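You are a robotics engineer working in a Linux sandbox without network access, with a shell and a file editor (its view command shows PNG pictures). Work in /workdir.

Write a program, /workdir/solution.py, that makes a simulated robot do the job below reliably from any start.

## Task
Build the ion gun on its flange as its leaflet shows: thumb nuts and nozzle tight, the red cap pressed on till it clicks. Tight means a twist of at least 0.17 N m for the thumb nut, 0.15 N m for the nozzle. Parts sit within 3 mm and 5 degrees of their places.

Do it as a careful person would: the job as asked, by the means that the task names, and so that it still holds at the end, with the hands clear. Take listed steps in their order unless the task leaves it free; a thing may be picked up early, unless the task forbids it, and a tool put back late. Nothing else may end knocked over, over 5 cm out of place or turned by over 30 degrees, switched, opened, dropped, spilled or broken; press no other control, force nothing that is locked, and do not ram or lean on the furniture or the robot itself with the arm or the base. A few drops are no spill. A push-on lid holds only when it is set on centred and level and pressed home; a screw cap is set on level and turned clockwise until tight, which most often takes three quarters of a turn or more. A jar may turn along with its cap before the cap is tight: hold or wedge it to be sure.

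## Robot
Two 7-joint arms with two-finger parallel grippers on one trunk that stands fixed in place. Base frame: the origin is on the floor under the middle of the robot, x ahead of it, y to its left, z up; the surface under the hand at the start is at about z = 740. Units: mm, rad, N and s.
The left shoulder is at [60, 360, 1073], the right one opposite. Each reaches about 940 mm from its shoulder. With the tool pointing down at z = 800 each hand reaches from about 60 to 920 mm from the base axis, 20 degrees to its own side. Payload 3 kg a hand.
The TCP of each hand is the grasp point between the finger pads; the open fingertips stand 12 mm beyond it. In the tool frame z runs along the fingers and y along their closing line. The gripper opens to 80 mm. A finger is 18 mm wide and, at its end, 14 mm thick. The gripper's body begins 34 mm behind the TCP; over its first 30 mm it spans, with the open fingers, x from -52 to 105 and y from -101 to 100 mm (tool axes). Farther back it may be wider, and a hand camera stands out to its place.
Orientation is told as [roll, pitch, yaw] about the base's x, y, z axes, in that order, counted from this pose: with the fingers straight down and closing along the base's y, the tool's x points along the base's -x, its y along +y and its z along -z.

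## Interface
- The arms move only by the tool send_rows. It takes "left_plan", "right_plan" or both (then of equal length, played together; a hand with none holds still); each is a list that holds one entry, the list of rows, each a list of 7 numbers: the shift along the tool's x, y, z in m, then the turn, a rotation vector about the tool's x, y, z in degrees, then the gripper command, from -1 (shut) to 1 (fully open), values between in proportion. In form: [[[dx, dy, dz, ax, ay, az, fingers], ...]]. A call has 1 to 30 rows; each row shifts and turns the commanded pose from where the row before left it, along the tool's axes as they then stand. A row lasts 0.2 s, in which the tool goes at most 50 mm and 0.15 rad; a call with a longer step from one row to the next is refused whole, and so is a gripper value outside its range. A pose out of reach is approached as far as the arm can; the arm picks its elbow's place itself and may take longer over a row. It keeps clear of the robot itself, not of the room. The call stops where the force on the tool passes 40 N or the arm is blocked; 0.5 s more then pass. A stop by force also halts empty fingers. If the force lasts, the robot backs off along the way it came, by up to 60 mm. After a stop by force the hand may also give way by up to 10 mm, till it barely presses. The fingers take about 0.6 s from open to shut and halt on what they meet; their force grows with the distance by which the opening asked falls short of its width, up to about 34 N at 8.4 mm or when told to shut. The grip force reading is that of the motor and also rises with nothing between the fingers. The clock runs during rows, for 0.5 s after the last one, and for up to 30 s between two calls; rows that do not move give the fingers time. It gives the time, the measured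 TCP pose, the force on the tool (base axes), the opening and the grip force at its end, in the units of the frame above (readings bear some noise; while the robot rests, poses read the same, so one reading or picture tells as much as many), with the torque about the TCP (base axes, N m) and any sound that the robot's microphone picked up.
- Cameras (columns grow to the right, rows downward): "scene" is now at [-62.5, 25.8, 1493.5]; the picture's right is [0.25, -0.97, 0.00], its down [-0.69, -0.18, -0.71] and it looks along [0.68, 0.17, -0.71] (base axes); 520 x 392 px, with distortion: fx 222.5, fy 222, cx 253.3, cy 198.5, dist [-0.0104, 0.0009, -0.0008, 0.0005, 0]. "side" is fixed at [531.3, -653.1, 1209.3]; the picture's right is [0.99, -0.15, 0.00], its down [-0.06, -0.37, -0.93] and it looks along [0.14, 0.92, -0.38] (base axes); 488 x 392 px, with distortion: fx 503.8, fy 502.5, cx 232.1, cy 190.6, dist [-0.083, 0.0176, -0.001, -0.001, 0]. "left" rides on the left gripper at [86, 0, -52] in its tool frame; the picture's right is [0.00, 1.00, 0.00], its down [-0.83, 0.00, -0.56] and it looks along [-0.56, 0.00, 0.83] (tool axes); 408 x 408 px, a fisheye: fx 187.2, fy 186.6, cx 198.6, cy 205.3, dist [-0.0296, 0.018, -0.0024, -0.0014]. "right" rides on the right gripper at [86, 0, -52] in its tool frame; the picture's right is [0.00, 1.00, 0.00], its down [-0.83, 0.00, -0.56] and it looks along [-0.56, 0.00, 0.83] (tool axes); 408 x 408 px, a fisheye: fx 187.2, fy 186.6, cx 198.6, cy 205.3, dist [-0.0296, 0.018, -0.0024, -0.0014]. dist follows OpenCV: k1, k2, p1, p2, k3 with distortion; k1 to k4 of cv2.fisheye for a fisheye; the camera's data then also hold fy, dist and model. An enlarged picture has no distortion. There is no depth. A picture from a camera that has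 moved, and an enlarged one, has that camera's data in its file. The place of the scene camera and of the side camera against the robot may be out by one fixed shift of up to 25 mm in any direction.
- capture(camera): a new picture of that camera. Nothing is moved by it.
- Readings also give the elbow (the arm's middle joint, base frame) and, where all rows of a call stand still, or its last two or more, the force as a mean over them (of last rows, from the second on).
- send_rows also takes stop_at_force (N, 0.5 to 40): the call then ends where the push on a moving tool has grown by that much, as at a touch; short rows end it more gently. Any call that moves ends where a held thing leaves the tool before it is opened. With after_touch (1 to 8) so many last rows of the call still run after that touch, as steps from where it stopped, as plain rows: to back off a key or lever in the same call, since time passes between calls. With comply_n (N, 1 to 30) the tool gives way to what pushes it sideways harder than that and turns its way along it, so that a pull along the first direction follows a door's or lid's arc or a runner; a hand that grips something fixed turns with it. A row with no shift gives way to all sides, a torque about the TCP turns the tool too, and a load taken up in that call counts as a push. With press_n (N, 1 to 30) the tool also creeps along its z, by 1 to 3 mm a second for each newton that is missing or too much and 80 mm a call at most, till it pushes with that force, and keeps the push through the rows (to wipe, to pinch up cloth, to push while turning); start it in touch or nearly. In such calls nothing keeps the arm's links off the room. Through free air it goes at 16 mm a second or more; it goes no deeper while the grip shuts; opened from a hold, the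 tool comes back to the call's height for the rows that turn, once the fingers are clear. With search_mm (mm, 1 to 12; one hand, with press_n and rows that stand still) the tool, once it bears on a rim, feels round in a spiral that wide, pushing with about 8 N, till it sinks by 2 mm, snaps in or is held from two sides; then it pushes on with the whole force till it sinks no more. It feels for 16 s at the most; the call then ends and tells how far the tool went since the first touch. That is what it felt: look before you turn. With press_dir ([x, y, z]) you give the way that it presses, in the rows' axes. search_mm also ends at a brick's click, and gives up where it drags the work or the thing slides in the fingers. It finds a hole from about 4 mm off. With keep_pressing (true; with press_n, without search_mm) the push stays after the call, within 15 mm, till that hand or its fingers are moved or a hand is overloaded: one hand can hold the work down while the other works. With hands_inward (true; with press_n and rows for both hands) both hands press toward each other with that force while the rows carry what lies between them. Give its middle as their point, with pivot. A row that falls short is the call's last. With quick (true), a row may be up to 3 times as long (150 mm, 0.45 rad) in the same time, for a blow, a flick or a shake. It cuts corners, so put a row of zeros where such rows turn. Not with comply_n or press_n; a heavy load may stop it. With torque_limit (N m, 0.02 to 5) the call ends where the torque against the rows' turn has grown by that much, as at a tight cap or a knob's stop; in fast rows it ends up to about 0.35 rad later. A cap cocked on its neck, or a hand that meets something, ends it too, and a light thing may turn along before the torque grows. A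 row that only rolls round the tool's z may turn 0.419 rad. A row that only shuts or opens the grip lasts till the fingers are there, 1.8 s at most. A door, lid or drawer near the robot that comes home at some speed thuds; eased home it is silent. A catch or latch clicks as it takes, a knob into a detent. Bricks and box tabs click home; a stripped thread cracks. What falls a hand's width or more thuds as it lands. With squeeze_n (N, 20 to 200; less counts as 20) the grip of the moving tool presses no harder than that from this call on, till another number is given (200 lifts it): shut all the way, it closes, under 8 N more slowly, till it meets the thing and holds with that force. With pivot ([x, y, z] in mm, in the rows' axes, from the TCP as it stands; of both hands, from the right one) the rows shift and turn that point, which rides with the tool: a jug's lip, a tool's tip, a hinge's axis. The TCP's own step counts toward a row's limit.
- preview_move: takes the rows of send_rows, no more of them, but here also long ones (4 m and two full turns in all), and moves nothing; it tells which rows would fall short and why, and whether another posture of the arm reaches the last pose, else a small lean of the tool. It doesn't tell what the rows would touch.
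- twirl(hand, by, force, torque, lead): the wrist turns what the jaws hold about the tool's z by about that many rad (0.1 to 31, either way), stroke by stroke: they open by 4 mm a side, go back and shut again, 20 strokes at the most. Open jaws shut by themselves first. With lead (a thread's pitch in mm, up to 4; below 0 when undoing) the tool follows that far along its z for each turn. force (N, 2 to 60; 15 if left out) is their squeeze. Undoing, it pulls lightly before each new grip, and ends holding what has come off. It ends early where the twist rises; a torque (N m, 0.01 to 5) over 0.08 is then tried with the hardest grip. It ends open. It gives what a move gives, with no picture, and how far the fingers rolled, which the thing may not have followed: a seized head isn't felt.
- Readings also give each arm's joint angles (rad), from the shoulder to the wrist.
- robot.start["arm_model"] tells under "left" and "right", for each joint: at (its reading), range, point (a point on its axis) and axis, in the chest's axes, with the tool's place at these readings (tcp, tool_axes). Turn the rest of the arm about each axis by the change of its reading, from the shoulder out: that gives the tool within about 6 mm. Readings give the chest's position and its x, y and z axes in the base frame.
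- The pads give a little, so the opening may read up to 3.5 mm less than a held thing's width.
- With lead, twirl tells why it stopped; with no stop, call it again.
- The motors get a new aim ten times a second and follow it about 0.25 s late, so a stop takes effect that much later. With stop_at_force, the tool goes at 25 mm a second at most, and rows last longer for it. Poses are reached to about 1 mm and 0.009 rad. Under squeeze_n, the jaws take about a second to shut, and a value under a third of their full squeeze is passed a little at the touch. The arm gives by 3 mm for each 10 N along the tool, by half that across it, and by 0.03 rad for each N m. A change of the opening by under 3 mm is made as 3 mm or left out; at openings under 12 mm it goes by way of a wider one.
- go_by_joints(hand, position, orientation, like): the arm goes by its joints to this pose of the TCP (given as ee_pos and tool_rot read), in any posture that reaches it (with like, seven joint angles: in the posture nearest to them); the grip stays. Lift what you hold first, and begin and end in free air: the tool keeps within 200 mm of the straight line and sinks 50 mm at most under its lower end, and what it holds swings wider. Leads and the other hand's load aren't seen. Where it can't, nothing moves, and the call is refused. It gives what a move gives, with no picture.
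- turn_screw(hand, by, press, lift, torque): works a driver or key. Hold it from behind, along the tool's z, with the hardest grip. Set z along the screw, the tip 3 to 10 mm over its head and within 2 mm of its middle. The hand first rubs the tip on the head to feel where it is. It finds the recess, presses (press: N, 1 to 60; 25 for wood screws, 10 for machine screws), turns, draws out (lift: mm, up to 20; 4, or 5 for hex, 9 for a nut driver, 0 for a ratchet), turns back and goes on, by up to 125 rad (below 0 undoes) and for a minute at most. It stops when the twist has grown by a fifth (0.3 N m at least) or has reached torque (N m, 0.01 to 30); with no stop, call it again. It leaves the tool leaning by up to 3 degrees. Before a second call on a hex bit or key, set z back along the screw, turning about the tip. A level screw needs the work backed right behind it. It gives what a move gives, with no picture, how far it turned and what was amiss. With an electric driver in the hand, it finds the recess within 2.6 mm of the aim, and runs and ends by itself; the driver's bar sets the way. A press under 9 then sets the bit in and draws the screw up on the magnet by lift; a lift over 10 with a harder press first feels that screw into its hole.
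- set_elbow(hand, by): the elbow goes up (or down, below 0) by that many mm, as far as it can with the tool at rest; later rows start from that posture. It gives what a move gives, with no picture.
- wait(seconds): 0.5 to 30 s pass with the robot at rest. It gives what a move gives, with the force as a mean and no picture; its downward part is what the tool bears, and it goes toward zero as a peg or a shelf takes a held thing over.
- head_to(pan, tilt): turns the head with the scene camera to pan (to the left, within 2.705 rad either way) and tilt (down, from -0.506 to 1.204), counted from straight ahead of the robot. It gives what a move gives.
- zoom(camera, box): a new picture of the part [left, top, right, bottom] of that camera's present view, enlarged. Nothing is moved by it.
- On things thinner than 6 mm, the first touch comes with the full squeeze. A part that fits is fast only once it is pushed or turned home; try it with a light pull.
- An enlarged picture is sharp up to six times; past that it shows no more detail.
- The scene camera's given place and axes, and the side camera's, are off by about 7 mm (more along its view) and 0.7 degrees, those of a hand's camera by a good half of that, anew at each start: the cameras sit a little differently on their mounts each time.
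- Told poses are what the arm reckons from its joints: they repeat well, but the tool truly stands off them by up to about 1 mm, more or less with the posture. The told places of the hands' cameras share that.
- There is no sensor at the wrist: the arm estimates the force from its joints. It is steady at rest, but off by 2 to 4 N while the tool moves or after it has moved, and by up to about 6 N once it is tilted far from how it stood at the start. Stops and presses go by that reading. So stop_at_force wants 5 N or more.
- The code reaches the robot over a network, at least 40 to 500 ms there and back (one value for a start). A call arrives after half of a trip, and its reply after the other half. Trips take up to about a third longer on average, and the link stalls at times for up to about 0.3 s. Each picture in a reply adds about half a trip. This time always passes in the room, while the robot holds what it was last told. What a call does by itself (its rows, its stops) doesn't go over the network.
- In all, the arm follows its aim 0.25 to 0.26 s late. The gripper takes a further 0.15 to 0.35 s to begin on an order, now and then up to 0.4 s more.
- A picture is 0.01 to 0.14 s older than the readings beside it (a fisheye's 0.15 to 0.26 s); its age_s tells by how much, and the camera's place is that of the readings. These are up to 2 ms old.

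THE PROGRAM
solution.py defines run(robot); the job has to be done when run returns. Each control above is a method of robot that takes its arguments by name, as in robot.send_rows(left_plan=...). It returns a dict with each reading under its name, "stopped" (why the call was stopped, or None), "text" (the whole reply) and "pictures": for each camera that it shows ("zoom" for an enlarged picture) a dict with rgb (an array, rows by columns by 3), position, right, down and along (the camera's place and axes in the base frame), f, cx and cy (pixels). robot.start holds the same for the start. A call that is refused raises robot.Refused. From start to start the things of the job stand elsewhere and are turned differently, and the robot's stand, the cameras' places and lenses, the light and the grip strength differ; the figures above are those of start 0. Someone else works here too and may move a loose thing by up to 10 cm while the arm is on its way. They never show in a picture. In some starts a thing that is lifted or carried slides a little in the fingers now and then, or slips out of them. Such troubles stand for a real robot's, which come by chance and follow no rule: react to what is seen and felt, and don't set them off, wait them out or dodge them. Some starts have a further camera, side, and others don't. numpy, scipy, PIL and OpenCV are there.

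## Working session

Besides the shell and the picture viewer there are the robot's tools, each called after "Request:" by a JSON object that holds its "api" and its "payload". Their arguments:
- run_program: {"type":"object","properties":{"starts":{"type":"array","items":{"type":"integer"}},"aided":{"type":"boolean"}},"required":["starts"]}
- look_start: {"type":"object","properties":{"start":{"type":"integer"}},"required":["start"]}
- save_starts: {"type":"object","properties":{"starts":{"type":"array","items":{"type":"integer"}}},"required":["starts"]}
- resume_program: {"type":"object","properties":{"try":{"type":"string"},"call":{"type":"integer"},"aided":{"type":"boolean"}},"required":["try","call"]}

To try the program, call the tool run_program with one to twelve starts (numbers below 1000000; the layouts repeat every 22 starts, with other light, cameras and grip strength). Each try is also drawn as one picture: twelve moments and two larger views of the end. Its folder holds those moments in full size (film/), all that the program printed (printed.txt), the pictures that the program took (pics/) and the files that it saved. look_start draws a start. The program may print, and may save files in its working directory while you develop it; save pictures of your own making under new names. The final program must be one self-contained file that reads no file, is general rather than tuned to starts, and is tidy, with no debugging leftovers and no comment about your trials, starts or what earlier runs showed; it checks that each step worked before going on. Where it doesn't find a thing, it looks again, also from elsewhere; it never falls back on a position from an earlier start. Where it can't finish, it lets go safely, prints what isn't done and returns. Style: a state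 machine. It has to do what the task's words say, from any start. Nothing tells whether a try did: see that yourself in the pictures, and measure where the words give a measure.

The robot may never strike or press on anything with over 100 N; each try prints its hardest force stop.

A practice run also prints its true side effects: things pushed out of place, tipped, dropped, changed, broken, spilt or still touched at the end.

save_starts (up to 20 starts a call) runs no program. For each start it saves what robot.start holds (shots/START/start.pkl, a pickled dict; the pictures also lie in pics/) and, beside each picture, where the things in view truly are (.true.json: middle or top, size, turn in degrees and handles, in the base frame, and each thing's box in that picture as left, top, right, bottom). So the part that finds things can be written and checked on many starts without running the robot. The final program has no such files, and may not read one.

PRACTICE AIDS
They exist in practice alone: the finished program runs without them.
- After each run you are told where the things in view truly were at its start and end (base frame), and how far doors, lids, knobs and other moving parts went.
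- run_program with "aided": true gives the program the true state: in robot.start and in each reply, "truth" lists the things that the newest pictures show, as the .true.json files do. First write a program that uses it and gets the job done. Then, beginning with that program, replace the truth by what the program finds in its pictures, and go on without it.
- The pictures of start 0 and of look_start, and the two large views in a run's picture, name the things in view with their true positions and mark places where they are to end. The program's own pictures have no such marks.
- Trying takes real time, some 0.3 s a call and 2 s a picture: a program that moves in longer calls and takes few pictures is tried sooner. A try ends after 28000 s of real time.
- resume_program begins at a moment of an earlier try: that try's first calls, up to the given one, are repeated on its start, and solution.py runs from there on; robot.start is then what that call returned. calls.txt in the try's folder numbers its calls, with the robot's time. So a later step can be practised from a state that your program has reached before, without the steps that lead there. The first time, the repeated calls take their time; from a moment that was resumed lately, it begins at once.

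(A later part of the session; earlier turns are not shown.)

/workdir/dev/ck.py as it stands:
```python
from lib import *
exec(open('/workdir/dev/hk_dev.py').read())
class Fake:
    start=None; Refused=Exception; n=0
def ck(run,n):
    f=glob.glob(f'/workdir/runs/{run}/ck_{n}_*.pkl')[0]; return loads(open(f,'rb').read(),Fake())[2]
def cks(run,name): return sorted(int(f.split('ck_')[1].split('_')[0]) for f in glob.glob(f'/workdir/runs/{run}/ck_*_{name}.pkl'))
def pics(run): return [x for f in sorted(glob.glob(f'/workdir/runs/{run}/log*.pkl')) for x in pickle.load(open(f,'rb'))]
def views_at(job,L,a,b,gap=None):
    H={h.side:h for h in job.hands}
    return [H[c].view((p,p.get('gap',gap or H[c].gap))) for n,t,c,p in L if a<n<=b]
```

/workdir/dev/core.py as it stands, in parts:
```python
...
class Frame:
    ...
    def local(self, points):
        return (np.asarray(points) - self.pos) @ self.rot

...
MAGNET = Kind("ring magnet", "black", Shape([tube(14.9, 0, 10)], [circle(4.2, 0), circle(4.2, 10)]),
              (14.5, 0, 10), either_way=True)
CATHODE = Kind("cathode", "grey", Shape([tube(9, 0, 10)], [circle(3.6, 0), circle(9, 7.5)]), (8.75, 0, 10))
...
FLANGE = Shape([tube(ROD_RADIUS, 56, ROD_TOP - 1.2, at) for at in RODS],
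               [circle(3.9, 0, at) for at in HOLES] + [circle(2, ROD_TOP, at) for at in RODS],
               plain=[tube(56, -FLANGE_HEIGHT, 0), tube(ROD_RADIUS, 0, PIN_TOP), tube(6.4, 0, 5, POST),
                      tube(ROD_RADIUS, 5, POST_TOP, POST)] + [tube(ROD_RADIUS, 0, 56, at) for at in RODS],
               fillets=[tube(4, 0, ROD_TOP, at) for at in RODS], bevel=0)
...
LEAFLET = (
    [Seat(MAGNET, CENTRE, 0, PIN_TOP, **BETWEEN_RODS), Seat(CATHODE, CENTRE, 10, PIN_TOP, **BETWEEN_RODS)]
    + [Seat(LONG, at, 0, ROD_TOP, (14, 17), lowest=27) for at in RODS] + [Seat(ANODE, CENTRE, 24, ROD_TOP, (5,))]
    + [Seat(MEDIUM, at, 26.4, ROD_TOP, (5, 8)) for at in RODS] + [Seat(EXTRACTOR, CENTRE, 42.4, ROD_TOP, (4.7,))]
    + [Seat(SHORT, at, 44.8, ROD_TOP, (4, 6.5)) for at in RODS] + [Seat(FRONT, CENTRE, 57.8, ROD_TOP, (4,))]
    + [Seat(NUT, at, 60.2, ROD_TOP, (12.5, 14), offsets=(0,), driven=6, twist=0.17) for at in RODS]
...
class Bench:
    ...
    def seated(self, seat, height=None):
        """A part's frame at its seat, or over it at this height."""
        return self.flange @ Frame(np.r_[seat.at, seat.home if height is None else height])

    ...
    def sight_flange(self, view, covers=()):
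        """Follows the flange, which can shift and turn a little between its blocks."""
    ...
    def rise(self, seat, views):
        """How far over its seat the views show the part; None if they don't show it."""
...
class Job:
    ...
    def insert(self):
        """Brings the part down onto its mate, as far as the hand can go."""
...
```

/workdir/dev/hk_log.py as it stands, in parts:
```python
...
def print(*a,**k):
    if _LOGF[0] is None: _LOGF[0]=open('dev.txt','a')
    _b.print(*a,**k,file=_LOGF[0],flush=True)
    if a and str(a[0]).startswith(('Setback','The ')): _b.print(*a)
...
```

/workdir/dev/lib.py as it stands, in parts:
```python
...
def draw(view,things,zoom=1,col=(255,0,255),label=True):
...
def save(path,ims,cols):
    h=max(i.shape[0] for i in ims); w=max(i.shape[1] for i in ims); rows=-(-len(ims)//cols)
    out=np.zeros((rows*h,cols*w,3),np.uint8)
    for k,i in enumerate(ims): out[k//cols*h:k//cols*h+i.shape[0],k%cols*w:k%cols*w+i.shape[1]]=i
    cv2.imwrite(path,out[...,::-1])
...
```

Request:
{"api": "run_program", "payload": {"starts": [0,1,2,3,4,8,14,19,5,11]}}

```text
start 0: the program ran to its end; ended at 1613 s after 1021 calls; force stops 0; side effects: none; picture: runs/025_start0/film.png
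truly, at the start (base frame, mm): ring magnet middle [565.0, 434.0, 757.0], turned -24.0 degrees; cathode middle [641.0, 311.0, 757.0], turned 114.0 degrees; long spacer middle [652.0, 85.0, 764.0], turned 168.0 degrees; long spacer middle [561.0, 364.0, 764.0], turned 175.0 degrees; long spacer middle [778.0, 68.0, 764.0], turned 18.0 degrees; anode plate middle [660.0, 426.0, 759.0], turned 10.0 degrees; medium spacer middle [686.0, 351.0, 760.0], turned -69.0 degrees; medium spacer middle [604.0, 306.0, 760.0], turned 40.0 degrees; medium spacer middle [808.0, 74.0, 760.0], turned 153.0 degrees; extractor plate middle [767.0, 478.0, 758.0], turned -90.0 degrees; short spacer middle [661.0, -33.0, 758.0], turned 157.0 degrees; short spacer middle [583.0, 51.0, 758.0], turned -89.0 degrees; short spacer middle [868.0, -6.0, 746.0], turned 57.0 degrees; front plate middle [762.0, 358.0, 758.0], turned -90.0 degrees; aperture insert middle [577.0, 487.0, 759.0], turned -175.0 degrees; thumb nut middle [660.0, -85.0, 750.0], turned -66.0 degrees
truly, at the end (base frame, mm): ring magnet middle [693.0, 233.0, 775.0], turned -32.0 degrees; cathode middle [693.0, 232.0, 785.0], turned 83.0 degrees; long spacer middle [730.0, 231.0, 782.0], turned 168.0 degrees; long spacer middle [674.0, 266.0, 782.0], turned 175.0 degrees; long spacer middle [673.0, 200.0, 782.0], turned 35.0 degrees; anode plate middle [689.0, 241.0, 801.0], turned 29.0 degrees; medium spacer middle [675.0, 266.0, 804.0], turned -90.0 degrees; medium spacer middle [673.0, 200.0, 804.0], turned 70.0 degrees; medium spacer middle [730.0, 232.0, 804.0], turned 77.0 degrees; extractor plate middle [702.0, 232.0, 818.0], turned -91.0 degrees; short spacer middle [675.0, 266.0, 821.0], turned 155.0 degrees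; short spacer middle [731.0, 232.0, 821.0], turned -91.0 degrees; short spacer middle [673.0, 200.0, 821.0], turned 67.0 degrees; front plate middle [702.0, 233.0, 834.0], turned -91.0 degrees; aperture insert middle [693.0, 233.0, 842.0], turned -177.0 degrees; thumb nut middle [674.0, 266.0, 840.0], turned -154.0 degrees
Setback: the left hand was stopped: stopped in row 4 (left hand): the held thing left the tool; the commanded pose is now the measured one
The ring magnet has slipped out of the fingers.
Setback: the ring magnet is not seen where it was
Setback: the left hand was stopped: stopped in row 3 (left hand): the held thing left the tool; the commanded pose is now the measured one
The extractor plate has slipped out of the fingers.
The red cap is not home yet.
The ion gun is built.
left 0

start 1: the program ran to its end; ended at 1609 s after 1087 calls; force stops 0; side effects: none; picture: runs/025_start1/film.png
truly, at the start (base frame, mm): ring magnet middle [619.0, 267.0, 757.0], turned 90.0 degrees; cathode middle [594.0, 95.0, 757.0], turned 128.0 degrees; long spacer middle [564.0, 19.0, 752.0], turned -157.0 degrees; long spacer middle [668.0, 271.0, 764.0], turned 94.0 degrees; long spacer middle [808.0, -60.0, 764.0], turned -23.0 degrees; anode plate middle [526.0, 364.0, 755.0], turned 52.0 degrees; medium spacer middle [549.0, 186.0, 748.0], turned -123.0 degrees; medium spacer middle [621.0, 36.0, 760.0], turned 127.0 degrees; medium spacer middle [869.0, -41.0, 748.0], turned 91.0 degrees; extractor plate middle [750.0, 370.0, 758.0], turned -84.0 degrees; short spacer middle [677.0, -146.0, 758.0], turned -66.0 degrees; short spacer middle [609.0, -168.0, 758.0], turned 73.0 degrees; short spacer middle [759.0, -271.0, 746.0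], turned 90.0 degrees; front plate middle [757.0, 250.0, 758.0], turned -84.0 degrees; aperture insert middle [668.0, 447.0, 747.0], turned -118.0 degrees; thumb nut middle [788.0, -229.0, 750.0], turned -102.0 degrees
truly, at the end (base frame, mm): ring magnet middle [699.0, 119.0, 775.0], turned 34.0 degrees; cathode middle [699.0, 118.0, 785.0], turned 72.0 degrees; long spacer middle [678.0, 149.0, 782.0], turned -149.0 degrees; long spacer middle [737.0, 122.0, 782.0], turned 84.0 degrees; long spacer middle [682.0, 84.0, 782.0], turned -29.0 degrees; anode plate middle [694.0, 126.0, 801.0], turned 34.0 degrees; medium spacer middle [678.0, 150.0, 804.0], turned -128.0 degrees; medium spacer middle [737.0, 121.0, 804.0], turned 85.0 degrees; medium spacer middle [682.0, 84.0, 804.0], turned 43.0 degrees; extractor plate middle [709.0, 120.0, 818.0], turned -86.0 degrees; short spacer middle [737.0, 121.0, 821.0], turned -63.0 degrees; short spacer middle [678.0, 149.0, 821.0], turned 62.0 degrees; short spacer middle [683.0, 85.0, 821.0], turned 94.0 degrees; front plate middle [709.0, 120.0, 834.0], turned -86.0 degrees; aperture insert middle [699.0, 119.0, 842.0], turned -99.0 degrees; thumb nut middle [737.0, 121.0, 840.0], turned 147.0 degrees
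Setback: the long spacer is not seen where it was
The red cap is not home yet.
The ion gun is built.
left 0

start 2: the program ran to its end; ended at 1506 s after 1011 calls; force stops 0; side effects: none; picture: runs/025_start2/film.png
truly, at the start (base frame, mm): ring magnet middle [663.0, 360.0, 745.0], turned -142.0 degrees; cathode middle [611.0, 149.0, 757.0], turned -124.0 degrees; long spacer middle [698.0, 162.0, 764.0], turned 66.0 degrees; long spacer middle [655.0, 196.0, 764.0], turned 43.0 degrees; long spacer middle [870.0, -123.0, 752.0], turned 101.0 degrees; anode plate middle [651.0, 279.0, 759.0], turned -91.0 degrees; medium spacer middle [626.0, -40.0, 760.0], turned 118.0 degrees; medium spacer middle [551.0, -141.0, 746.0], turned -89.0 degrees; medium spacer middle [818.0, -156.0, 760.0], turned 154.0 degrees; extractor plate middle [776.0, 278.0, 758.0], turned -91.0 degrees; short spacer middle [696.0, -271.0, 758.0], turned -121.0 degrees; short spacer middle [607.0, -267.0, 758.0], turned -29.0 degrees; short spacer middle [820.0, -189.0, 758.0], turned 96.0 degrees; front plate middle [769.0, 158.0, 758.0], turned -91.0 degrees; aperture insert middle [581.0, 334.0, 759.0], turned 121.0 degrees; thumb nut middle [751.0, -325.0, 750.0], turned -130.0 degrees
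truly, at the end (base frame, mm): ring magnet middle [699.0, 34.0, 775.0], turned -115.0 degrees; cathode middle [700.0, 34.0, 785.0], turned -126.0 degrees; long spacer middle [681.0, 67.0, 782.0], turned 71.0 degrees; long spacer middle [737.0, 33.0, 782.0], turned 23.0 degrees; long spacer middle [679.0, 1.0, 782.0], turned 98.0 degrees; anode plate middle [709.0, 34.0, 801.0], turned -92.0 degrees; medium spacer middle [738.0, 32.0, 804.0], turned 72.0 degrees; medium spacer middle [679.0, 2.0, 804.0], turned 132.0 degrees; medium spacer middle [682.0, 68.0, 804.0], turned 152.0 degrees; extractor plate middle [709.0, 34.0, 818.0], turned -92.0 degrees; short spacer middle [679.0, 2.0, 821.0], turned -124.0 degrees; short spacer middle [738.0, 33.0, 821.0], turned -29.0 degrees; short spacer middle [682.0, 67.0, 821.0], turned 99.0 degrees; front plate middle [709.0, 34.0, 834.0], turned -92.0 degrees; aperture insert middle [699.0, 35.0, 842.0], turned 119.0 degrees; thumb nut middle [679.0, 2.0, 840.0], turned -74.0 degrees
The red cap is not home yet.
The ion gun is built.
left 0

start 3: the program ran to its end; ended at 1714 s after 1103 calls; force stops 0; side effects: none; picture: runs/025_start3/film.png
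truly, at the start (base frame, mm): ring magnet middle [683.0, 231.0, 757.0], turned 109.0 degrees; cathode middle [646.0, 118.0, 757.0], turned 6.0 degrees; long spacer middle [563.0, -159.0, 752.0], turned -50.0 degrees; long spacer middle [705.0, 280.0, 764.0], turned 173.0 degrees; long spacer middle [841.0, -91.0, 764.0], turned 118.0 degrees; anode plate middle [646.0, 346.0, 759.0], turned 179.0 degrees; medium spacer middle [597.0, -42.0, 760.0], turned 151.0 degrees; medium spacer middle [570.0, -79.0, 748.0], turned 138.0 degrees; medium spacer middle [802.0, -55.0, 760.0], turned -95.0 degrees; extractor plate middle [829.0, 342.0, 758.0], turned -95.0 degrees; short spacer middle [874.0, -155.0, 746.0], turned 49.0 degrees; short spacer middle [627.0, -159.0, 758.0], turned -152.0 degrees; short spacer middle [819.0, -278.0, 746.0], turned -15.0 degrees; front plate middle [813.0, 223.0, 758.0], turned -95.0 degrees; aperture insert middle [682.0, 433.0, 747.0], turned 4.0 degrees; thumb nut middle [820.0, -258.0, 750.0], turned 62.0 degrees
truly, at the end (base frame, mm): ring magnet middle [733.0, 105.0, 775.0], turned 117.0 degrees; cathode middle [733.0, 105.0, 785.0], turned -76.0 degrees; long spacer middle [771.0, 100.0, 782.0], turned -44.0 degrees; long spacer middle [718.0, 140.0, 782.0], turned 167.0 degrees; long spacer middle [710.0, 74.0, 782.0], turned 159.0 degrees; anode plate middle [727.0, 97.0, 801.0], turned 143.0 degrees; medium spacer middle [770.0, 100.0, 804.0], turned 145.0 degrees; medium spacer middle [710.0, 75.0, 804.0], turned 131.0 degrees; medium spacer middle [718.0, 140.0, 804.0], turned -98.0 degrees; extractor plate middle [743.0, 104.0, 819.0], turned -97.0 degrees; short spacer middle [770.0, 101.0, 821.0], turned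 70.0 degrees; short spacer middle [718.0, 140.0, 821.0], turned -158.0 degrees; short spacer middle [709.0, 75.0, 821.0], turned -21.0 degrees; front plate middle [742.0, 104.0, 834.0], turned -97.0 degrees; aperture insert middle [733.0, 105.0, 842.0], turned 29.0 degrees; thumb nut middle [710.0, 74.0, 840.0], turned -25.0 degrees
The red cap is not home yet.
The ion gun is built.
left 0

start 4: the program ran to its end; ended at 1411 s after 1027 calls; force stops 0; side effects: none; picture: runs/025_start4/film.png
truly, at the start (base frame, mm): ring magnet middle [709.0, 217.0, 757.0], turned 12.0 degrees; cathode middle [562.0, 117.0, 745.0], turned 16.0 degrees; long spacer middle [649.0, -63.0, 764.0], turned -33.0 degrees; long spacer middle [708.0, 172.0, 764.0], turned 102.0 degrees; long spacer middle [793.0, -42.0, 764.0], turned -92.0 degrees; anode plate middle [631.0, 384.0, 758.0], turned 112.0 degrees; medium spacer middle [559.0, -22.0, 748.0], turned -21.0 degrees; medium spacer middle [583.0, 216.0, 760.0], turned 109.0 degrees; medium spacer middle [806.0, -114.0, 760.0], turned -113.0 degrees; extractor plate middle [792.0, 308.0, 758.0], turned -92.0 degrees; short spacer middle [850.0, -243.0, 746.0], turned 173.0 degrees; short spacer middle [855.0, -206.0, 746.0], turned 124.0 degrees; short spacer middle [618.0, -239.0, 758.0], turned -137.0 degrees; front plate middle [784.0, 189.0, 758.0], turned -92.0 degrees; aperture insert middle [609.0, -25.0, 759.0], turned 38.0 degrees; thumb nut middle [850.0, -135.0, 750.0], turned -30.0 degrees
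truly, at the end (base frame, mm): ring magnet middle [710.0, 65.0, 775.0], turned -5.0 degrees; cathode middle [710.0, 65.0, 785.0], turned -47.0 degrees; long spacer middle [690.0, 33.0, 782.0], turned -36.0 degrees; long spacer middle [749.0, 64.0, 782.0], turned 99.0 degrees; long spacer middle [693.0, 99.0, 782.0], turned -97.0 degrees; anode plate middle [705.0, 57.0, 801.0], turned 147.0 degrees; medium spacer middle [748.0, 63.0, 804.0], turned -9.0 degrees; medium spacer middle [690.0, 34.0, 804.0], turned 101.0 degrees; medium spacer middle [693.0, 99.0, 804.0], turned -115.0 degrees; extractor plate middle [720.0, 66.0, 819.0], turned -93.0 degrees; short spacer middle [690.0, 34.0, 821.0], turned 174.0 degrees; short spacer middle [748.0, 64.0, 821.0], turned 122.0 degrees; short spacer middle [693.0, 99.0, 821.0], turned -155.0 degrees; front plate middle [720.0, 65.0, 834.0], turned -93.0 degrees; aperture insert middle [711.0, 66.0, 842.0], turned -11.0 degrees; thumb nut middle [690.0, 33.0, 840.0], turned -63.0 degrees
The red cap is not home yet.
The ion gun is built.
left 0

start 8: the program ran to its end; ended at 1899 s after 1066 calls; force stops 0; side effects: none; picture: runs/025_start8/film.png
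truly, at the start (base frame, mm): ring magnet middle [659.0, 136.0, 757.0], turned -86.0 degrees; cathode middle [714.0, 190.0, 757.0], turned -164.0 degrees; long spacer middle [750.0, -118.0, 764.0], turned -127.0 degrees; long spacer middle [586.0, -35.0, 764.0], turned -179.0 degrees; long spacer middle [788.0, -104.0, 764.0], turned -17.0 degrees; anode plate middle [679.0, 299.0, 759.0], turned -95.0 degrees; medium spacer middle [573.0, 215.0, 746.0], turned 85.0 degrees; medium spacer middle [629.0, -49.0, 760.0], turned -123.0 degrees; medium spacer middle [839.0, -131.0, 748.0], turned 86.0 degrees; extractor plate middle [803.0, 288.0, 758.0], turned -95.0 degrees; short spacer middle [806.0, -259.0, 758.0], turned 39.0 degrees; short spacer middle [822.0, -306.0, 746.0], turned 63.0 degrees; short spacer middle [648.0, -289.0, 746.0], turned -42.0 degrees; front plate middle [789.0, 169.0, 758.0], turned -95.0 degrees; aperture insert middle [562.0, 107.0, 748.0], turned -31.0 degrees; thumb nut middle [532.0, -246.0, 752.0], turned 18.0 degrees
truly, at the end (base frame, mm): ring magnet middle [709.0, 50.0, 775.0], turned -92.0 degrees; cathode middle [709.0, 50.0, 785.0], turned -169.0 degrees; long spacer middle [747.0, 46.0, 782.0], turned -134.0 degrees; long spacer middle [693.0, 86.0, 782.0], turned 174.0 degrees; long spacer middle [687.0, 19.0, 782.0], turned -23.0 degrees; anode plate middle [719.0, 50.0, 801.0], turned -96.0 degrees; medium spacer middle [686.0, 20.0, 804.0], turned 70.0 degrees; medium spacer middle [746.0, 46.0, 804.0], turned -123.0 degrees; medium spacer middle [694.0, 85.0, 804.0], turned 85.0 degrees; extractor plate middle [718.0, 50.0, 819.0], turned -96.0 degrees; short spacer middle [686.0, 20.0, 821.0], turned 32.0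 degrees; short spacer middle [747.0, 47.0, 821.0], turned 75.0 degrees; short spacer middle [694.0, 85.0, 821.0], turned -48.0 degrees; front plate middle [718.0, 49.0, 834.0], turned -96.0 degrees; aperture insert middle [709.0, 50.0, 842.0], turned 51.0 degrees; thumb nut middle [686.0, 20.0, 840.0], turned 68.0 degrees
Setback: the ring magnet is not seen where it was
The red cap is not home yet.
The ion gun is built.
left 0

start 14: the program ran to its end; ended at 1345 s after 971 calls; force stops 0; side effects: none; picture: runs/025_start14/film.png
truly, at the start (base frame, mm): ring magnet middle [561.0, 325.0, 757.0], turned -116.0 degrees; cathode middle [692.0, 191.0, 757.0], turned 179.0 degrees; long spacer middle [610.0, 61.0, 764.0], turned 110.0 degrees; long spacer middle [623.0, -25.0, 764.0], turned 60.0 degrees; long spacer middle [821.0, -83.0, 764.0], turned 11.0 degrees; anode plate middle [640.0, 315.0, 759.0], turned -174.0 degrees; medium spacer middle [576.0, -36.0, 760.0], turned 8.0 degrees; medium spacer middle [547.0, 2.0, 746.0], turned -117.0 degrees; medium spacer middle [788.0, -81.0, 760.0], turned -88.0 degrees; extractor plate middle [762.0, 317.0, 758.0], turned -88.0 degrees; short spacer middle [591.0, -203.0, 758.0], turned -97.0 degrees; short spacer middle [603.0, -290.0, 746.0], turned -39.0 degrees; short spacer middle [853.0, -142.0, 746.0], turned -161.0 degrees; front plate middle [762.0, 197.0, 758.0], turned -88.0 degrees; thumb nut middle [864.0, -242.0, 750.0], turned -45.0 degrees; thumb nut middle [646.0, -228.0, 762.0], turned 4.0 degrees
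truly, at the end (base frame, mm): ring magnet middle [697.0, 69.0, 775.0], turned -70.0 degrees; cathode middle [697.0, 69.0, 785.0], turned -105.0 degrees; long spacer middle [678.0, 102.0, 782.0], turned 110.0 degrees; long spacer middle [735.0, 70.0, 782.0], turned 60.0 degrees; long spacer middle [678.0, 35.0, 782.0], turned 25.0 degrees; anode plate middle [693.0, 60.0, 801.0], turned 151.0 degrees; medium spacer middle [734.0, 70.0, 804.0], turned 9.0 degrees; medium spacer middle [679.0, 35.0, 804.0], turned 180.0 degrees; medium spacer middle [677.0, 102.0, 804.0], turned -102.0 degrees; extractor plate middle [707.0, 69.0, 818.0], turned -89.0 degrees; short spacer middle [735.0, 69.0, 821.0], turned -95.0 degrees; short spacer middle [677.0, 101.0, 821.0], turned -39.0 degrees; short spacer middle [679.0, 35.0, 821.0], turned -133.0 degrees; front plate middle [707.0, 69.0, 834.0], turned -89.0 degrees; thumb nut middle [678.0, 36.0, 840.0], turned -106.0 degrees; thumb nut middle [735.0, 69.0, 840.0], turned -57.0 degrees
The red cap is not home yet.
The ion gun is built.
left 0

start 19: the program ran to its end; ended at 501 s after 392 calls; force stops 0; side effects: none; picture: runs/025_start19/film.png
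truly, at the start (base frame, mm): ring magnet middle [666.0, 240.0, 757.0], turned 33.0 degrees; cathode middle [555.0, -37.0, 745.0], turned 32.0 degrees; long spacer middle [630.0, 55.0, 764.0], turned -9.0 degrees; long spacer middle [565.0, 11.0, 752.0], turned -176.0 degrees; long spacer middle [794.0, 23.0, 764.0], turned -89.0 degrees; anode plate middle [661.0, 415.0, 759.0], turned -171.0 degrees; medium spacer middle [566.0, -98.0, 748.0], turned -86.0 degrees; medium spacer middle [664.0, 301.0, 760.0], turned -9.0 degrees; medium spacer middle [838.0, -27.0, 760.0], turned 121.0 degrees; extractor plate middle [778.0, 373.0, 758.0], turned -89.0 degrees; short spacer middle [598.0, -102.0, 758.0], turned 141.0 degrees; short spacer middle [680.0, -268.0, 746.0], turned 174.0 degrees; short spacer middle [691.0, -190.0, 746.0], turned 43.0 degrees; front plate middle [775.0, 253.0, 758.0], turned -89.0 degrees; aperture insert middle [598.0, 342.0, 759.0], turned 110.0 degrees; thumb nut middle [737.0, -226.0, 750.0], turned -3.0 degrees
truly, at the end (base frame, mm): ring magnet middle [707.0, 126.0, 775.0], turned 33.0 degrees; cathode middle [707.0, 126.0, 785.0], turned -132.0 degrees; long spacer middle [630.0, 55.0, 764.0], turned -9.0 degrees; long spacer middle [565.0, 11.0, 752.0], turned -176.0 degrees; long spacer middle [794.0, 23.0, 764.0], turned -89.0 degrees; anode plate middle [661.0, 415.0, 759.0], turned -171.0 degrees; medium spacer middle [566.0, -98.0, 748.0], turned -86.0 degrees; medium spacer middle [664.0, 301.0, 760.0], turned -9.0 degrees; medium spacer middle [838.0, -27.0, 760.0], turned 121.0 degrees; extractor plate middle [778.0, 373.0, 758.0], turned -89.0 degrees; short spacer middle [598.0, -102.0, 758.0], turned 141.0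 degrees; short spacer middle [680.0, -268.0, 746.0], turned 174.0 degrees; short spacer middle [691.0, -190.0, 746.0], turned 43.0 degrees; front plate middle [775.0, 253.0, 758.0], turned -89.0 degrees; aperture insert middle [598.0, 342.0, 759.0], turned 110.0 degrees; thumb nut middle [737.0, -226.0, 750.0], turned -3.0 degrees
Setback: the cathode is not on its seat
left 19

start 5: the program ran to its end; ended at 1998 s after 1045 calls; force stops 0; side effects: none; picture: runs/025_start5/film.png
truly, at the start (base frame, mm): ring magnet middle [590.0, 130.0, 757.0], turned 139.0 degrees; cathode middle [555.0, 421.0, 757.0], turned 170.0 degrees; long spacer middle [664.0, 23.0, 764.0], turned -105.0 degrees; long spacer middle [647.0, 249.0, 764.0], turned -87.0 degrees; long spacer middle [804.0, 34.0, 764.0], turned -84.0 degrees; anode plate middle [625.0, 335.0, 759.0], turned 5.0 degrees; medium spacer middle [608.0, 46.0, 760.0], turned -16.0 degrees; medium spacer middle [606.0, 245.0, 760.0], turned -104.0 degrees; medium spacer middle [786.0, -11.0, 760.0], turned -3.0 degrees; extractor plate middle [757.0, 381.0, 758.0], turned -84.0 degrees; short spacer middle [715.0, -69.0, 758.0], turned 172.0 degrees; short spacer middle [603.0, -84.0, 758.0], turned 106.0 degrees; short spacer middle [780.0, -68.0, 758.0], turned 0.0 degrees; front plate middle [765.0, 261.0, 758.0], turned -84.0 degrees; aperture insert middle [589.0, 174.0, 759.0], turned 172.0 degrees; thumb nut middle [605.0, -141.0, 762.0], turned -33.0 degrees
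truly, at the end (base frame, mm): ring magnet middle [709.0, 129.0, 775.0], turned 128.0 degrees; cathode middle [709.0, 129.0, 785.0], turned -125.0 degrees; long spacer middle [746.0, 133.0, 782.0], turned -100.0 degrees; long spacer middle [692.0, 95.0, 782.0], turned -84.0 degrees; long spacer middle [687.0, 161.0, 782.0], turned -132.0 degrees; anode plate middle [703.0, 137.0, 801.0], turned 34.0 degrees; medium spacer middle [687.0, 161.0, 804.0], turned -42.0 degrees; medium spacer middle [692.0, 95.0, 804.0], turned -116.0 degrees; medium spacer middle [746.0, 133.0, 804.0], turned 11.0 degrees; extractor plate middle [718.0, 131.0, 818.0], turned -85.0 degrees; short spacer middle [687.0, 161.0, 821.0], turned 161.0 degrees; short spacer middle [692.0, 95.0, 821.0], turned 110.0 degrees; short spacer middle [746.0, 133.0, 821.0], turned -45.0 degrees; front plate middle [718.0, 130.0, 834.0], turned -86.0 degrees; aperture insert middle [709.0, 129.0, 842.0], turned 176.0 degrees; thumb nut middle [746.0, 132.0, 840.0], turned -83.0 degrees
The red cap is not home yet.
The ion gun is built.
left 0

start 11: the program ran to its end; ended at 1874 s after 1108 calls; force stops 0; side effects: none; picture: runs/025_start11/film.png
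truly, at the start (base frame, mm): ring magnet middle [596.0, 122.0, 757.0], turned -2.0 degrees; cathode middle [731.0, 318.0, 757.0], turned 47.0 degrees; long spacer middle [597.0, -23.0, 764.0], turned -73.0 degrees; long spacer middle [677.0, 264.0, 764.0], turned 95.0 degrees; long spacer middle [852.0, -58.0, 752.0], turned 35.0 degrees; anode plate middle [626.0, 382.0, 759.0], turned 151.0 degrees; medium spacer middle [557.0, -196.0, 748.0], turned 116.0 degrees; medium spacer middle [652.0, 35.0, 760.0], turned -57.0 degrees; medium spacer middle [793.0, -46.0, 760.0], turned -93.0 degrees; extractor plate middle [803.0, 352.0, 758.0], turned -93.0 degrees; short spacer middle [779.0, -216.0, 746.0], turned 177.0 degrees; short spacer middle [657.0, -72.0, 758.0], turned 173.0 degrees; short spacer middle [644.0, -226.0, 746.0], turned 111.0 degrees; front plate middle [792.0, 233.0, 758.0], turned -93.0 degrees; aperture insert middle [572.0, 236.0, 747.0], turned -101.0 degrees; thumb nut middle [828.0, -133.0, 762.0], turned -112.0 degrees
truly, at the end (base frame, mm): ring magnet middle [717.0, 111.0, 775.0], turned -6.0 degrees; cathode middle [717.0, 112.0, 785.0], turned -17.0 degrees; long spacer middle [755.0, 109.0, 782.0], turned -61.0 degrees; long spacer middle [701.0, 146.0, 782.0], turned 92.0 degrees; long spacer middle [695.0, 80.0, 782.0], turned 13.0 degrees; anode plate middle [711.0, 104.0, 801.0], turned 145.0 degrees; medium spacer middle [695.0, 80.0, 804.0], turned 114.0 degrees; medium spacer middle [755.0, 108.0, 804.0], turned -62.0 degrees; medium spacer middle [700.0, 146.0, 804.0], turned -94.0 degrees; extractor plate middle [727.0, 111.0, 818.0], turned -94.0 degrees; short spacer middle [695.0, 80.0, 821.0], turned 176.0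 degrees; short spacer middle [754.0, 109.0, 821.0], turned 170.0 degrees; short spacer middle [700.0, 146.0, 821.0], turned 104.0 degrees; front plate middle [726.0, 111.0, 834.0], turned -94.0 degrees; aperture insert middle [717.0, 112.0, 842.0], turned -164.0 degrees; thumb nut middle [700.0, 146.0, 840.0], turned -145.0 degrees
Setback: the medium spacer did not go on
The red cap is not home yet.
The ion gun is built.
left 0
```

```bash
cd /workdir; cp dev/core.py bak/core_025.py; grep -v "saw " runs/025_start19/dev.txt | cut -c1-170 | head -70; grep "saw cathode" runs/025_start19/dev.txt
```

```text
[0 t0 l] survey cpu 1 wall 0 
    cal right 8 [-1.34  2.88  1.89] [-0.32 -0.2   0.35] [707.58 126.94 770.06] 0.95
    cal left 8 [1.02 0.41 3.79] [-0.15 -0.09  0.04] [706.71 126.7  769.46] 0.9
[102 t90 l] inspect cpu 65 wall 364 
[111 t129 l] decide cpu 67 wall 417 
    plan left ring magnet take y-60 p-8 gap 38.0 put [706. 127. 794.] y-59 p-8 FIT held [ 1.83 -0.   16.04]
[112 t129 l] take cpu 69 wall 424 
    confirm [-0.16  0.23  0.  ]
[119 t142 l] aim cpu 69 wall 446 
    flange True [-0.14 -0.38  0.  ] -0.03
    held [-0.06 -0.02 -0.22] [-0.   -0.29 -0.02] w 28.3
[126 t151 l] insert cpu 69 wall 471 
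    lower to 8.2: foot 8.5 off [-0.23 -0.04] F [0.4 0.3 0.6]
[130 t157 l] verify cpu 69 wall 486 
    rise 0.06680119509076121
Fitted: ring magnet
[131 t157 l] inspect cpu 69 wall 486 
[140 t167 l] decide cpu 72 wall 505 
    plan right cathode take y181 p48 gap 26.5 put [ 673. -126.  771.] y180 p-33 left 1 held [-0.99  0.    7.93]
[143 t66 r] take cpu 76 wall 522 
    confirm [ 0.87 -0.06  0.  ]
[150 t193 r] set_down cpu 76 wall 545 
    bare True
[158 t204 r] inspect cpu 76 wall 571 
[167 t213 r] decide cpu 79 wall 588 
    plan right cathode take y1 p-33 gap 26.5 put [ 663. -119.  768.] y90 p48 left 0 held [-3.77  0.   11.87]
[168 t213 r] take cpu 80 wall 596 
    confirm [1.78 0.3  0.  ]
[175 t229 r] set_down cpu 80 wall 623 
    bare True
[183 t242 r] inspect cpu 80 wall 654 
[192 t252 r] decide cpu 84 wall 673 
    plan right cathode take y60 p-8 gap 26.5 put [706. 126. 796.] y61 p-8 FIT held [ 1.83  0.   16.04]
[193 t252 r] take cpu 85 wall 680 
    confirm [-0.15  0.    0.  ]
[200 t267 r] aim cpu 85 wall 704 
    flange True [1.24 0.63 0.  ] 0.00
    held [-0.04 -0.01 -0.14] [-0.   -0.2  -0.01] w 16.6
[207 t276 r] insert cpu 85 wall 727 
    lower to 10.3: foot 15.8 off [ 0.25 -0.06] F [-5.4 -2.1  9.2]
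    STOP stopped in row 3 (right hand): it sank and bears again, or is held from two sides; the commanded pose is now t F [1.1 0.2 1.7] w 16.8
    PRESS ['clock: 283.1', 'right_ee_pos: [706.7, 125.1, 796.6]', 'right_tool_rot: [-0.007, -0.167, 1.063]', 'right_ft_force: [1.1, 0.2, 1.7]', 'right_mean force: [-0.46,
    lower to 10.3: foot 11.2 off [-0.68 -1.44] F [ 0.1 -0.7  4.1]
[213 t289 r] verify cpu 85 wall 802 
    rise -1.9382340742382667
    rise None
Setback: the cathode is not on its seat
[225 t304 l] recover cpu 85 wall 827 
[226 t306 l] search cpu 85 wall 829 
[235 t313 l] search cpu 86 wall 843 
[235 t313 l] survey cpu 86 wall 843 
[285 t344 r] search cpu 119 wall 938 
[285 t344 r] survey cpu 119 wall 938 
    JOINTS left [-1.215, -0.49, 0.876, 2.445, 0.429, 1.065, -0.621] [-0.148, -0.311, -0.126, 2.459, -0.045, 0.991, -0.243] None 3
[338 t409 r] search cpu 151 wall 1077 
[338 t409 r] survey cpu 151 wall 1077 
[390 t470 r] search cpu 179 wall 1205 
[390 t470 r] finish cpu 179 wall 1205 
Not done: cathode
Not done: long spacer
Not done: long spacer
Not done: long spacer
Not done: anode plate
Not done: medium spacer
Not done: medium spacer
Not done: medium spacer
Not done: extractor plate
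Not done: short spacer
Not done: short spacer
Not done: short spacer
    saw cathode [554.5 -36.3 745.1] tilt 0 sc 68 m 0.70
    saw cathode [554.  -36.9 744.6] tilt 180 sc 101 m 0.85
    saw cathode [ 666.7 -127.9  760.3] tilt 87 sc 41 m 0.57
    saw cathode [ 662.6 -125.7  757.6] tilt 0 sc 92 m 0.84
```

```bash
cd /workdir && for r in runs/025_start*; do echo "$r $(grep ' push ' $r/dev.txt | head -1 | cut -c9-) -> $(grep ' push ' $r/dev.txt | tail -1 | cut -c9-)"; done; grep -B22 -A22 "did not go on" runs/025_start11/dev.txt | cut -c1-260
```

```text
runs/025_start0  [647.6 233.4 805.7] [0.5 1.9 9.2]  ->  [646.5 233.9 804.7] [ 1.   0.3 17.5] snap
runs/025_start1  [654.8 115.1 805.2] [ 0.9  2.  12.1]  ->  [653.5 113.6 804.2] [ 0.3  1.  21.1] snap
runs/025_start11  [673.2 115.  806.4] [-1.7  0.7  8.6]  ->  [671.7 116.3 805.1] [-0.3 -0.4 23.1] snap
runs/025_start14  -> 
runs/025_start19  -> 
runs/025_start2  [654.4  35.6 806.2] [3.1 0.7 6.5]  ->  [654.   35.4 804.8] [ 3.5 -0.3 13.8] snap
runs/025_start3  [689.3 109.7 805.7] [1.4 0.  9.4]  ->  [688.6 110.8 805. ] [1.8 0.7 9.6] snap
runs/025_start4  [665.6  67.8 806.4] [0.7 0.8 7.5]  ->  [666.1  67.7 805. ] [ 0.3  2.3 15.8] snap
runs/025_start5  [663.1 125.4 806. ] [ 4.3 -1.5  9.3]  ->  [663.4 124.9 804.9] [ 2.7 -1.4 17.9] snap
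runs/025_start8  [663.6  55.4 806. ] [-1.4  0.3  4.5]  ->  [663.9  55.3 804.6] [-1.2  1.4 15.2] snap
Fitted: medium spacer
[336 t486 l] inspect cpu 97 wall 1186 
    saw medium spacer [793.9 -45.7 760.8] tilt 0 sc 95 m 0.97
[347 t501 r] decide cpu 98 wall 1210 
    plan right medium spacer take y27 p-22 gap 22.4 put [661. -18. 770.] y30 p-22 left 0 held [ 5.63  0.   16.94]
[348 t501 r] take cpu 101 wall 1219 
    confirm [0.11 0.19 0.  ]
[355 t518 r] set_down cpu 101 wall 1245 
    bare True
[363 t529 r] inspect cpu 102 wall 1270 
    saw medium spacer [662.5 -17.4 760.6] tilt 0 sc 93 m 0.98
[372 t539 r] decide cpu 103 wall 1286 
    JOINTS right [-2.187, 0.733, 2.042, 2.41, -0.695, 1.215, 0.265] [-0.15, -0.309, -0.12, 2.459, -0.049, 0.993, -0.236] None 5
    plan left medium spacer take y-60 p-0 gap 22.4 put [699. 146. 814.] y-63 p0 FIT held [ 0. -0. 17.]
[376 t490 l] take cpu 104 wall 1305 
    confirm [-0.42  0.58  0.  ]
[383 t564 l] aim cpu 104 wall 1328 
    flange True [-0.05  0.14  0.  ] -0.04
    held [-0.01 -0.02 -0.01] [-0.   -0.25  0.01] w 12.9
[390 t572 l] insert cpu 104 wall 1346 
    STOP stopped in row 8 (left hand): the force on the tool changed by as much as was asked; the commanded pose now li F [ 0.7 -1.9 -1.6] w 12.9
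    lower to 26.7: foot 56.5 off [ 0.3  -0.09] F [ 0.7 -1.9 -1.6]
Setback: the medium spacer did not go on
[391 t574 l] recover cpu 104 wall 1356 foot 56.5 F [ 0.7 -1.9 -1.6]
[393 t578 l] aim cpu 104 wall 1363 
    flange True [0.13 0.25 0.  ] -0.26
    held [-0.01 -0.13  0.14] [-0.   -0.1   0.09] w 12.9
[400 t585 l] insert cpu 104 wall 1382 
    lower to 26.7: foot 27.0 off [ 0.08 -0.15] F [ 0.2 -2.5  1.1]
[404 t594 l] verify cpu 104 wall 1404 
    rise 0.4562028923121204
Fitted: medium spacer
[405 t594 l] inspect cpu 104 wall 1405 
    saw medium spacer [ 557.3 -195.8  748.4] tilt 0 sc 84 m 0.88
[414 t605 l] decide cpu 106 wall 1424 
    plan left medium spacer take y-150 p0 gap 22.4 put [696.  80. 814.] y-153 p0 FIT held [ 0. -0. 17.]
[415 t605 l] take cpu 107 wall 1428 
    confirm [ 0.06 -0.39  0.  ]
[422 t619 l] aim cpu 107 wall 1450 
    flange True [ 0.17 -0.16  0.  ] -0.21
    held [ 0.01 -0.03  1.02] [-0.    0.08 -0.02] w 12.3
[429 t628 l] insert cpu 107 wall 1472 
    lower to 26.7: foot 27.2 off [-0.02 -0.04] F [ 0.1 -0.4  0.4]
[433 t636 l] verify cpu 107 wall 1504 
    rise 0.5917076189433317
```

```bash
cd /workdir/dev && cat > /tmp/v1.py <<'EOF'
import sys; sys.path.insert(0,'/workdir/dev')
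from ck import *
run='025_start19'; L=pics(run); job=ck(run,213); b=job.bench; seat=job.seat
print([(n,t,c) for n,t,c,p in L if 193<n<236])
V=views_at(job,L,200,225)
save('/tmp/v.png',[draw(v,[(FLANGE,b.flange),(CATHODE.shape,b.seated(seat)),(MAGNET.shape,b.seated(LEAFLET[0]))],1.5) for v in V],3)
for v in V:
    bb=copy(b); r=bb.sight_flange(v); print(r,b.kit.local(bb.flange.pos),bb.rise(seat,[v]),b.rise(seat,[v]))
EOF
python3 /tmp/v1.py
```

```text
[(196, 'take', 'right'), (203, 'aim', 'right'), (205, 'aim', 'right'), (214, 'verify', 'right'), (219, 'verify', 'left'), (222, 'verify', 'left'), (225, 'verify', 'left'), (229, 'search', 'left'), (232, 'search', 'left'), (235, 'search', 'left')]
True [1.25 0.63 0.  ] None None
True [1.17 0.7  0.  ] None None
True [ 0.58 -0.02  0.  ] -0.6314626121182982 -1.9382340742382667
True [-0.05 -0.43  0.  ] -0.05089266226059408 -1.9061846288799416
True [-0.42 -0.2   0.  ] 0.27820802116002596 2.6010071129486505
True [-0.45 -0.52  0.  ] 0.4199854917333141 3.604138100844011
```

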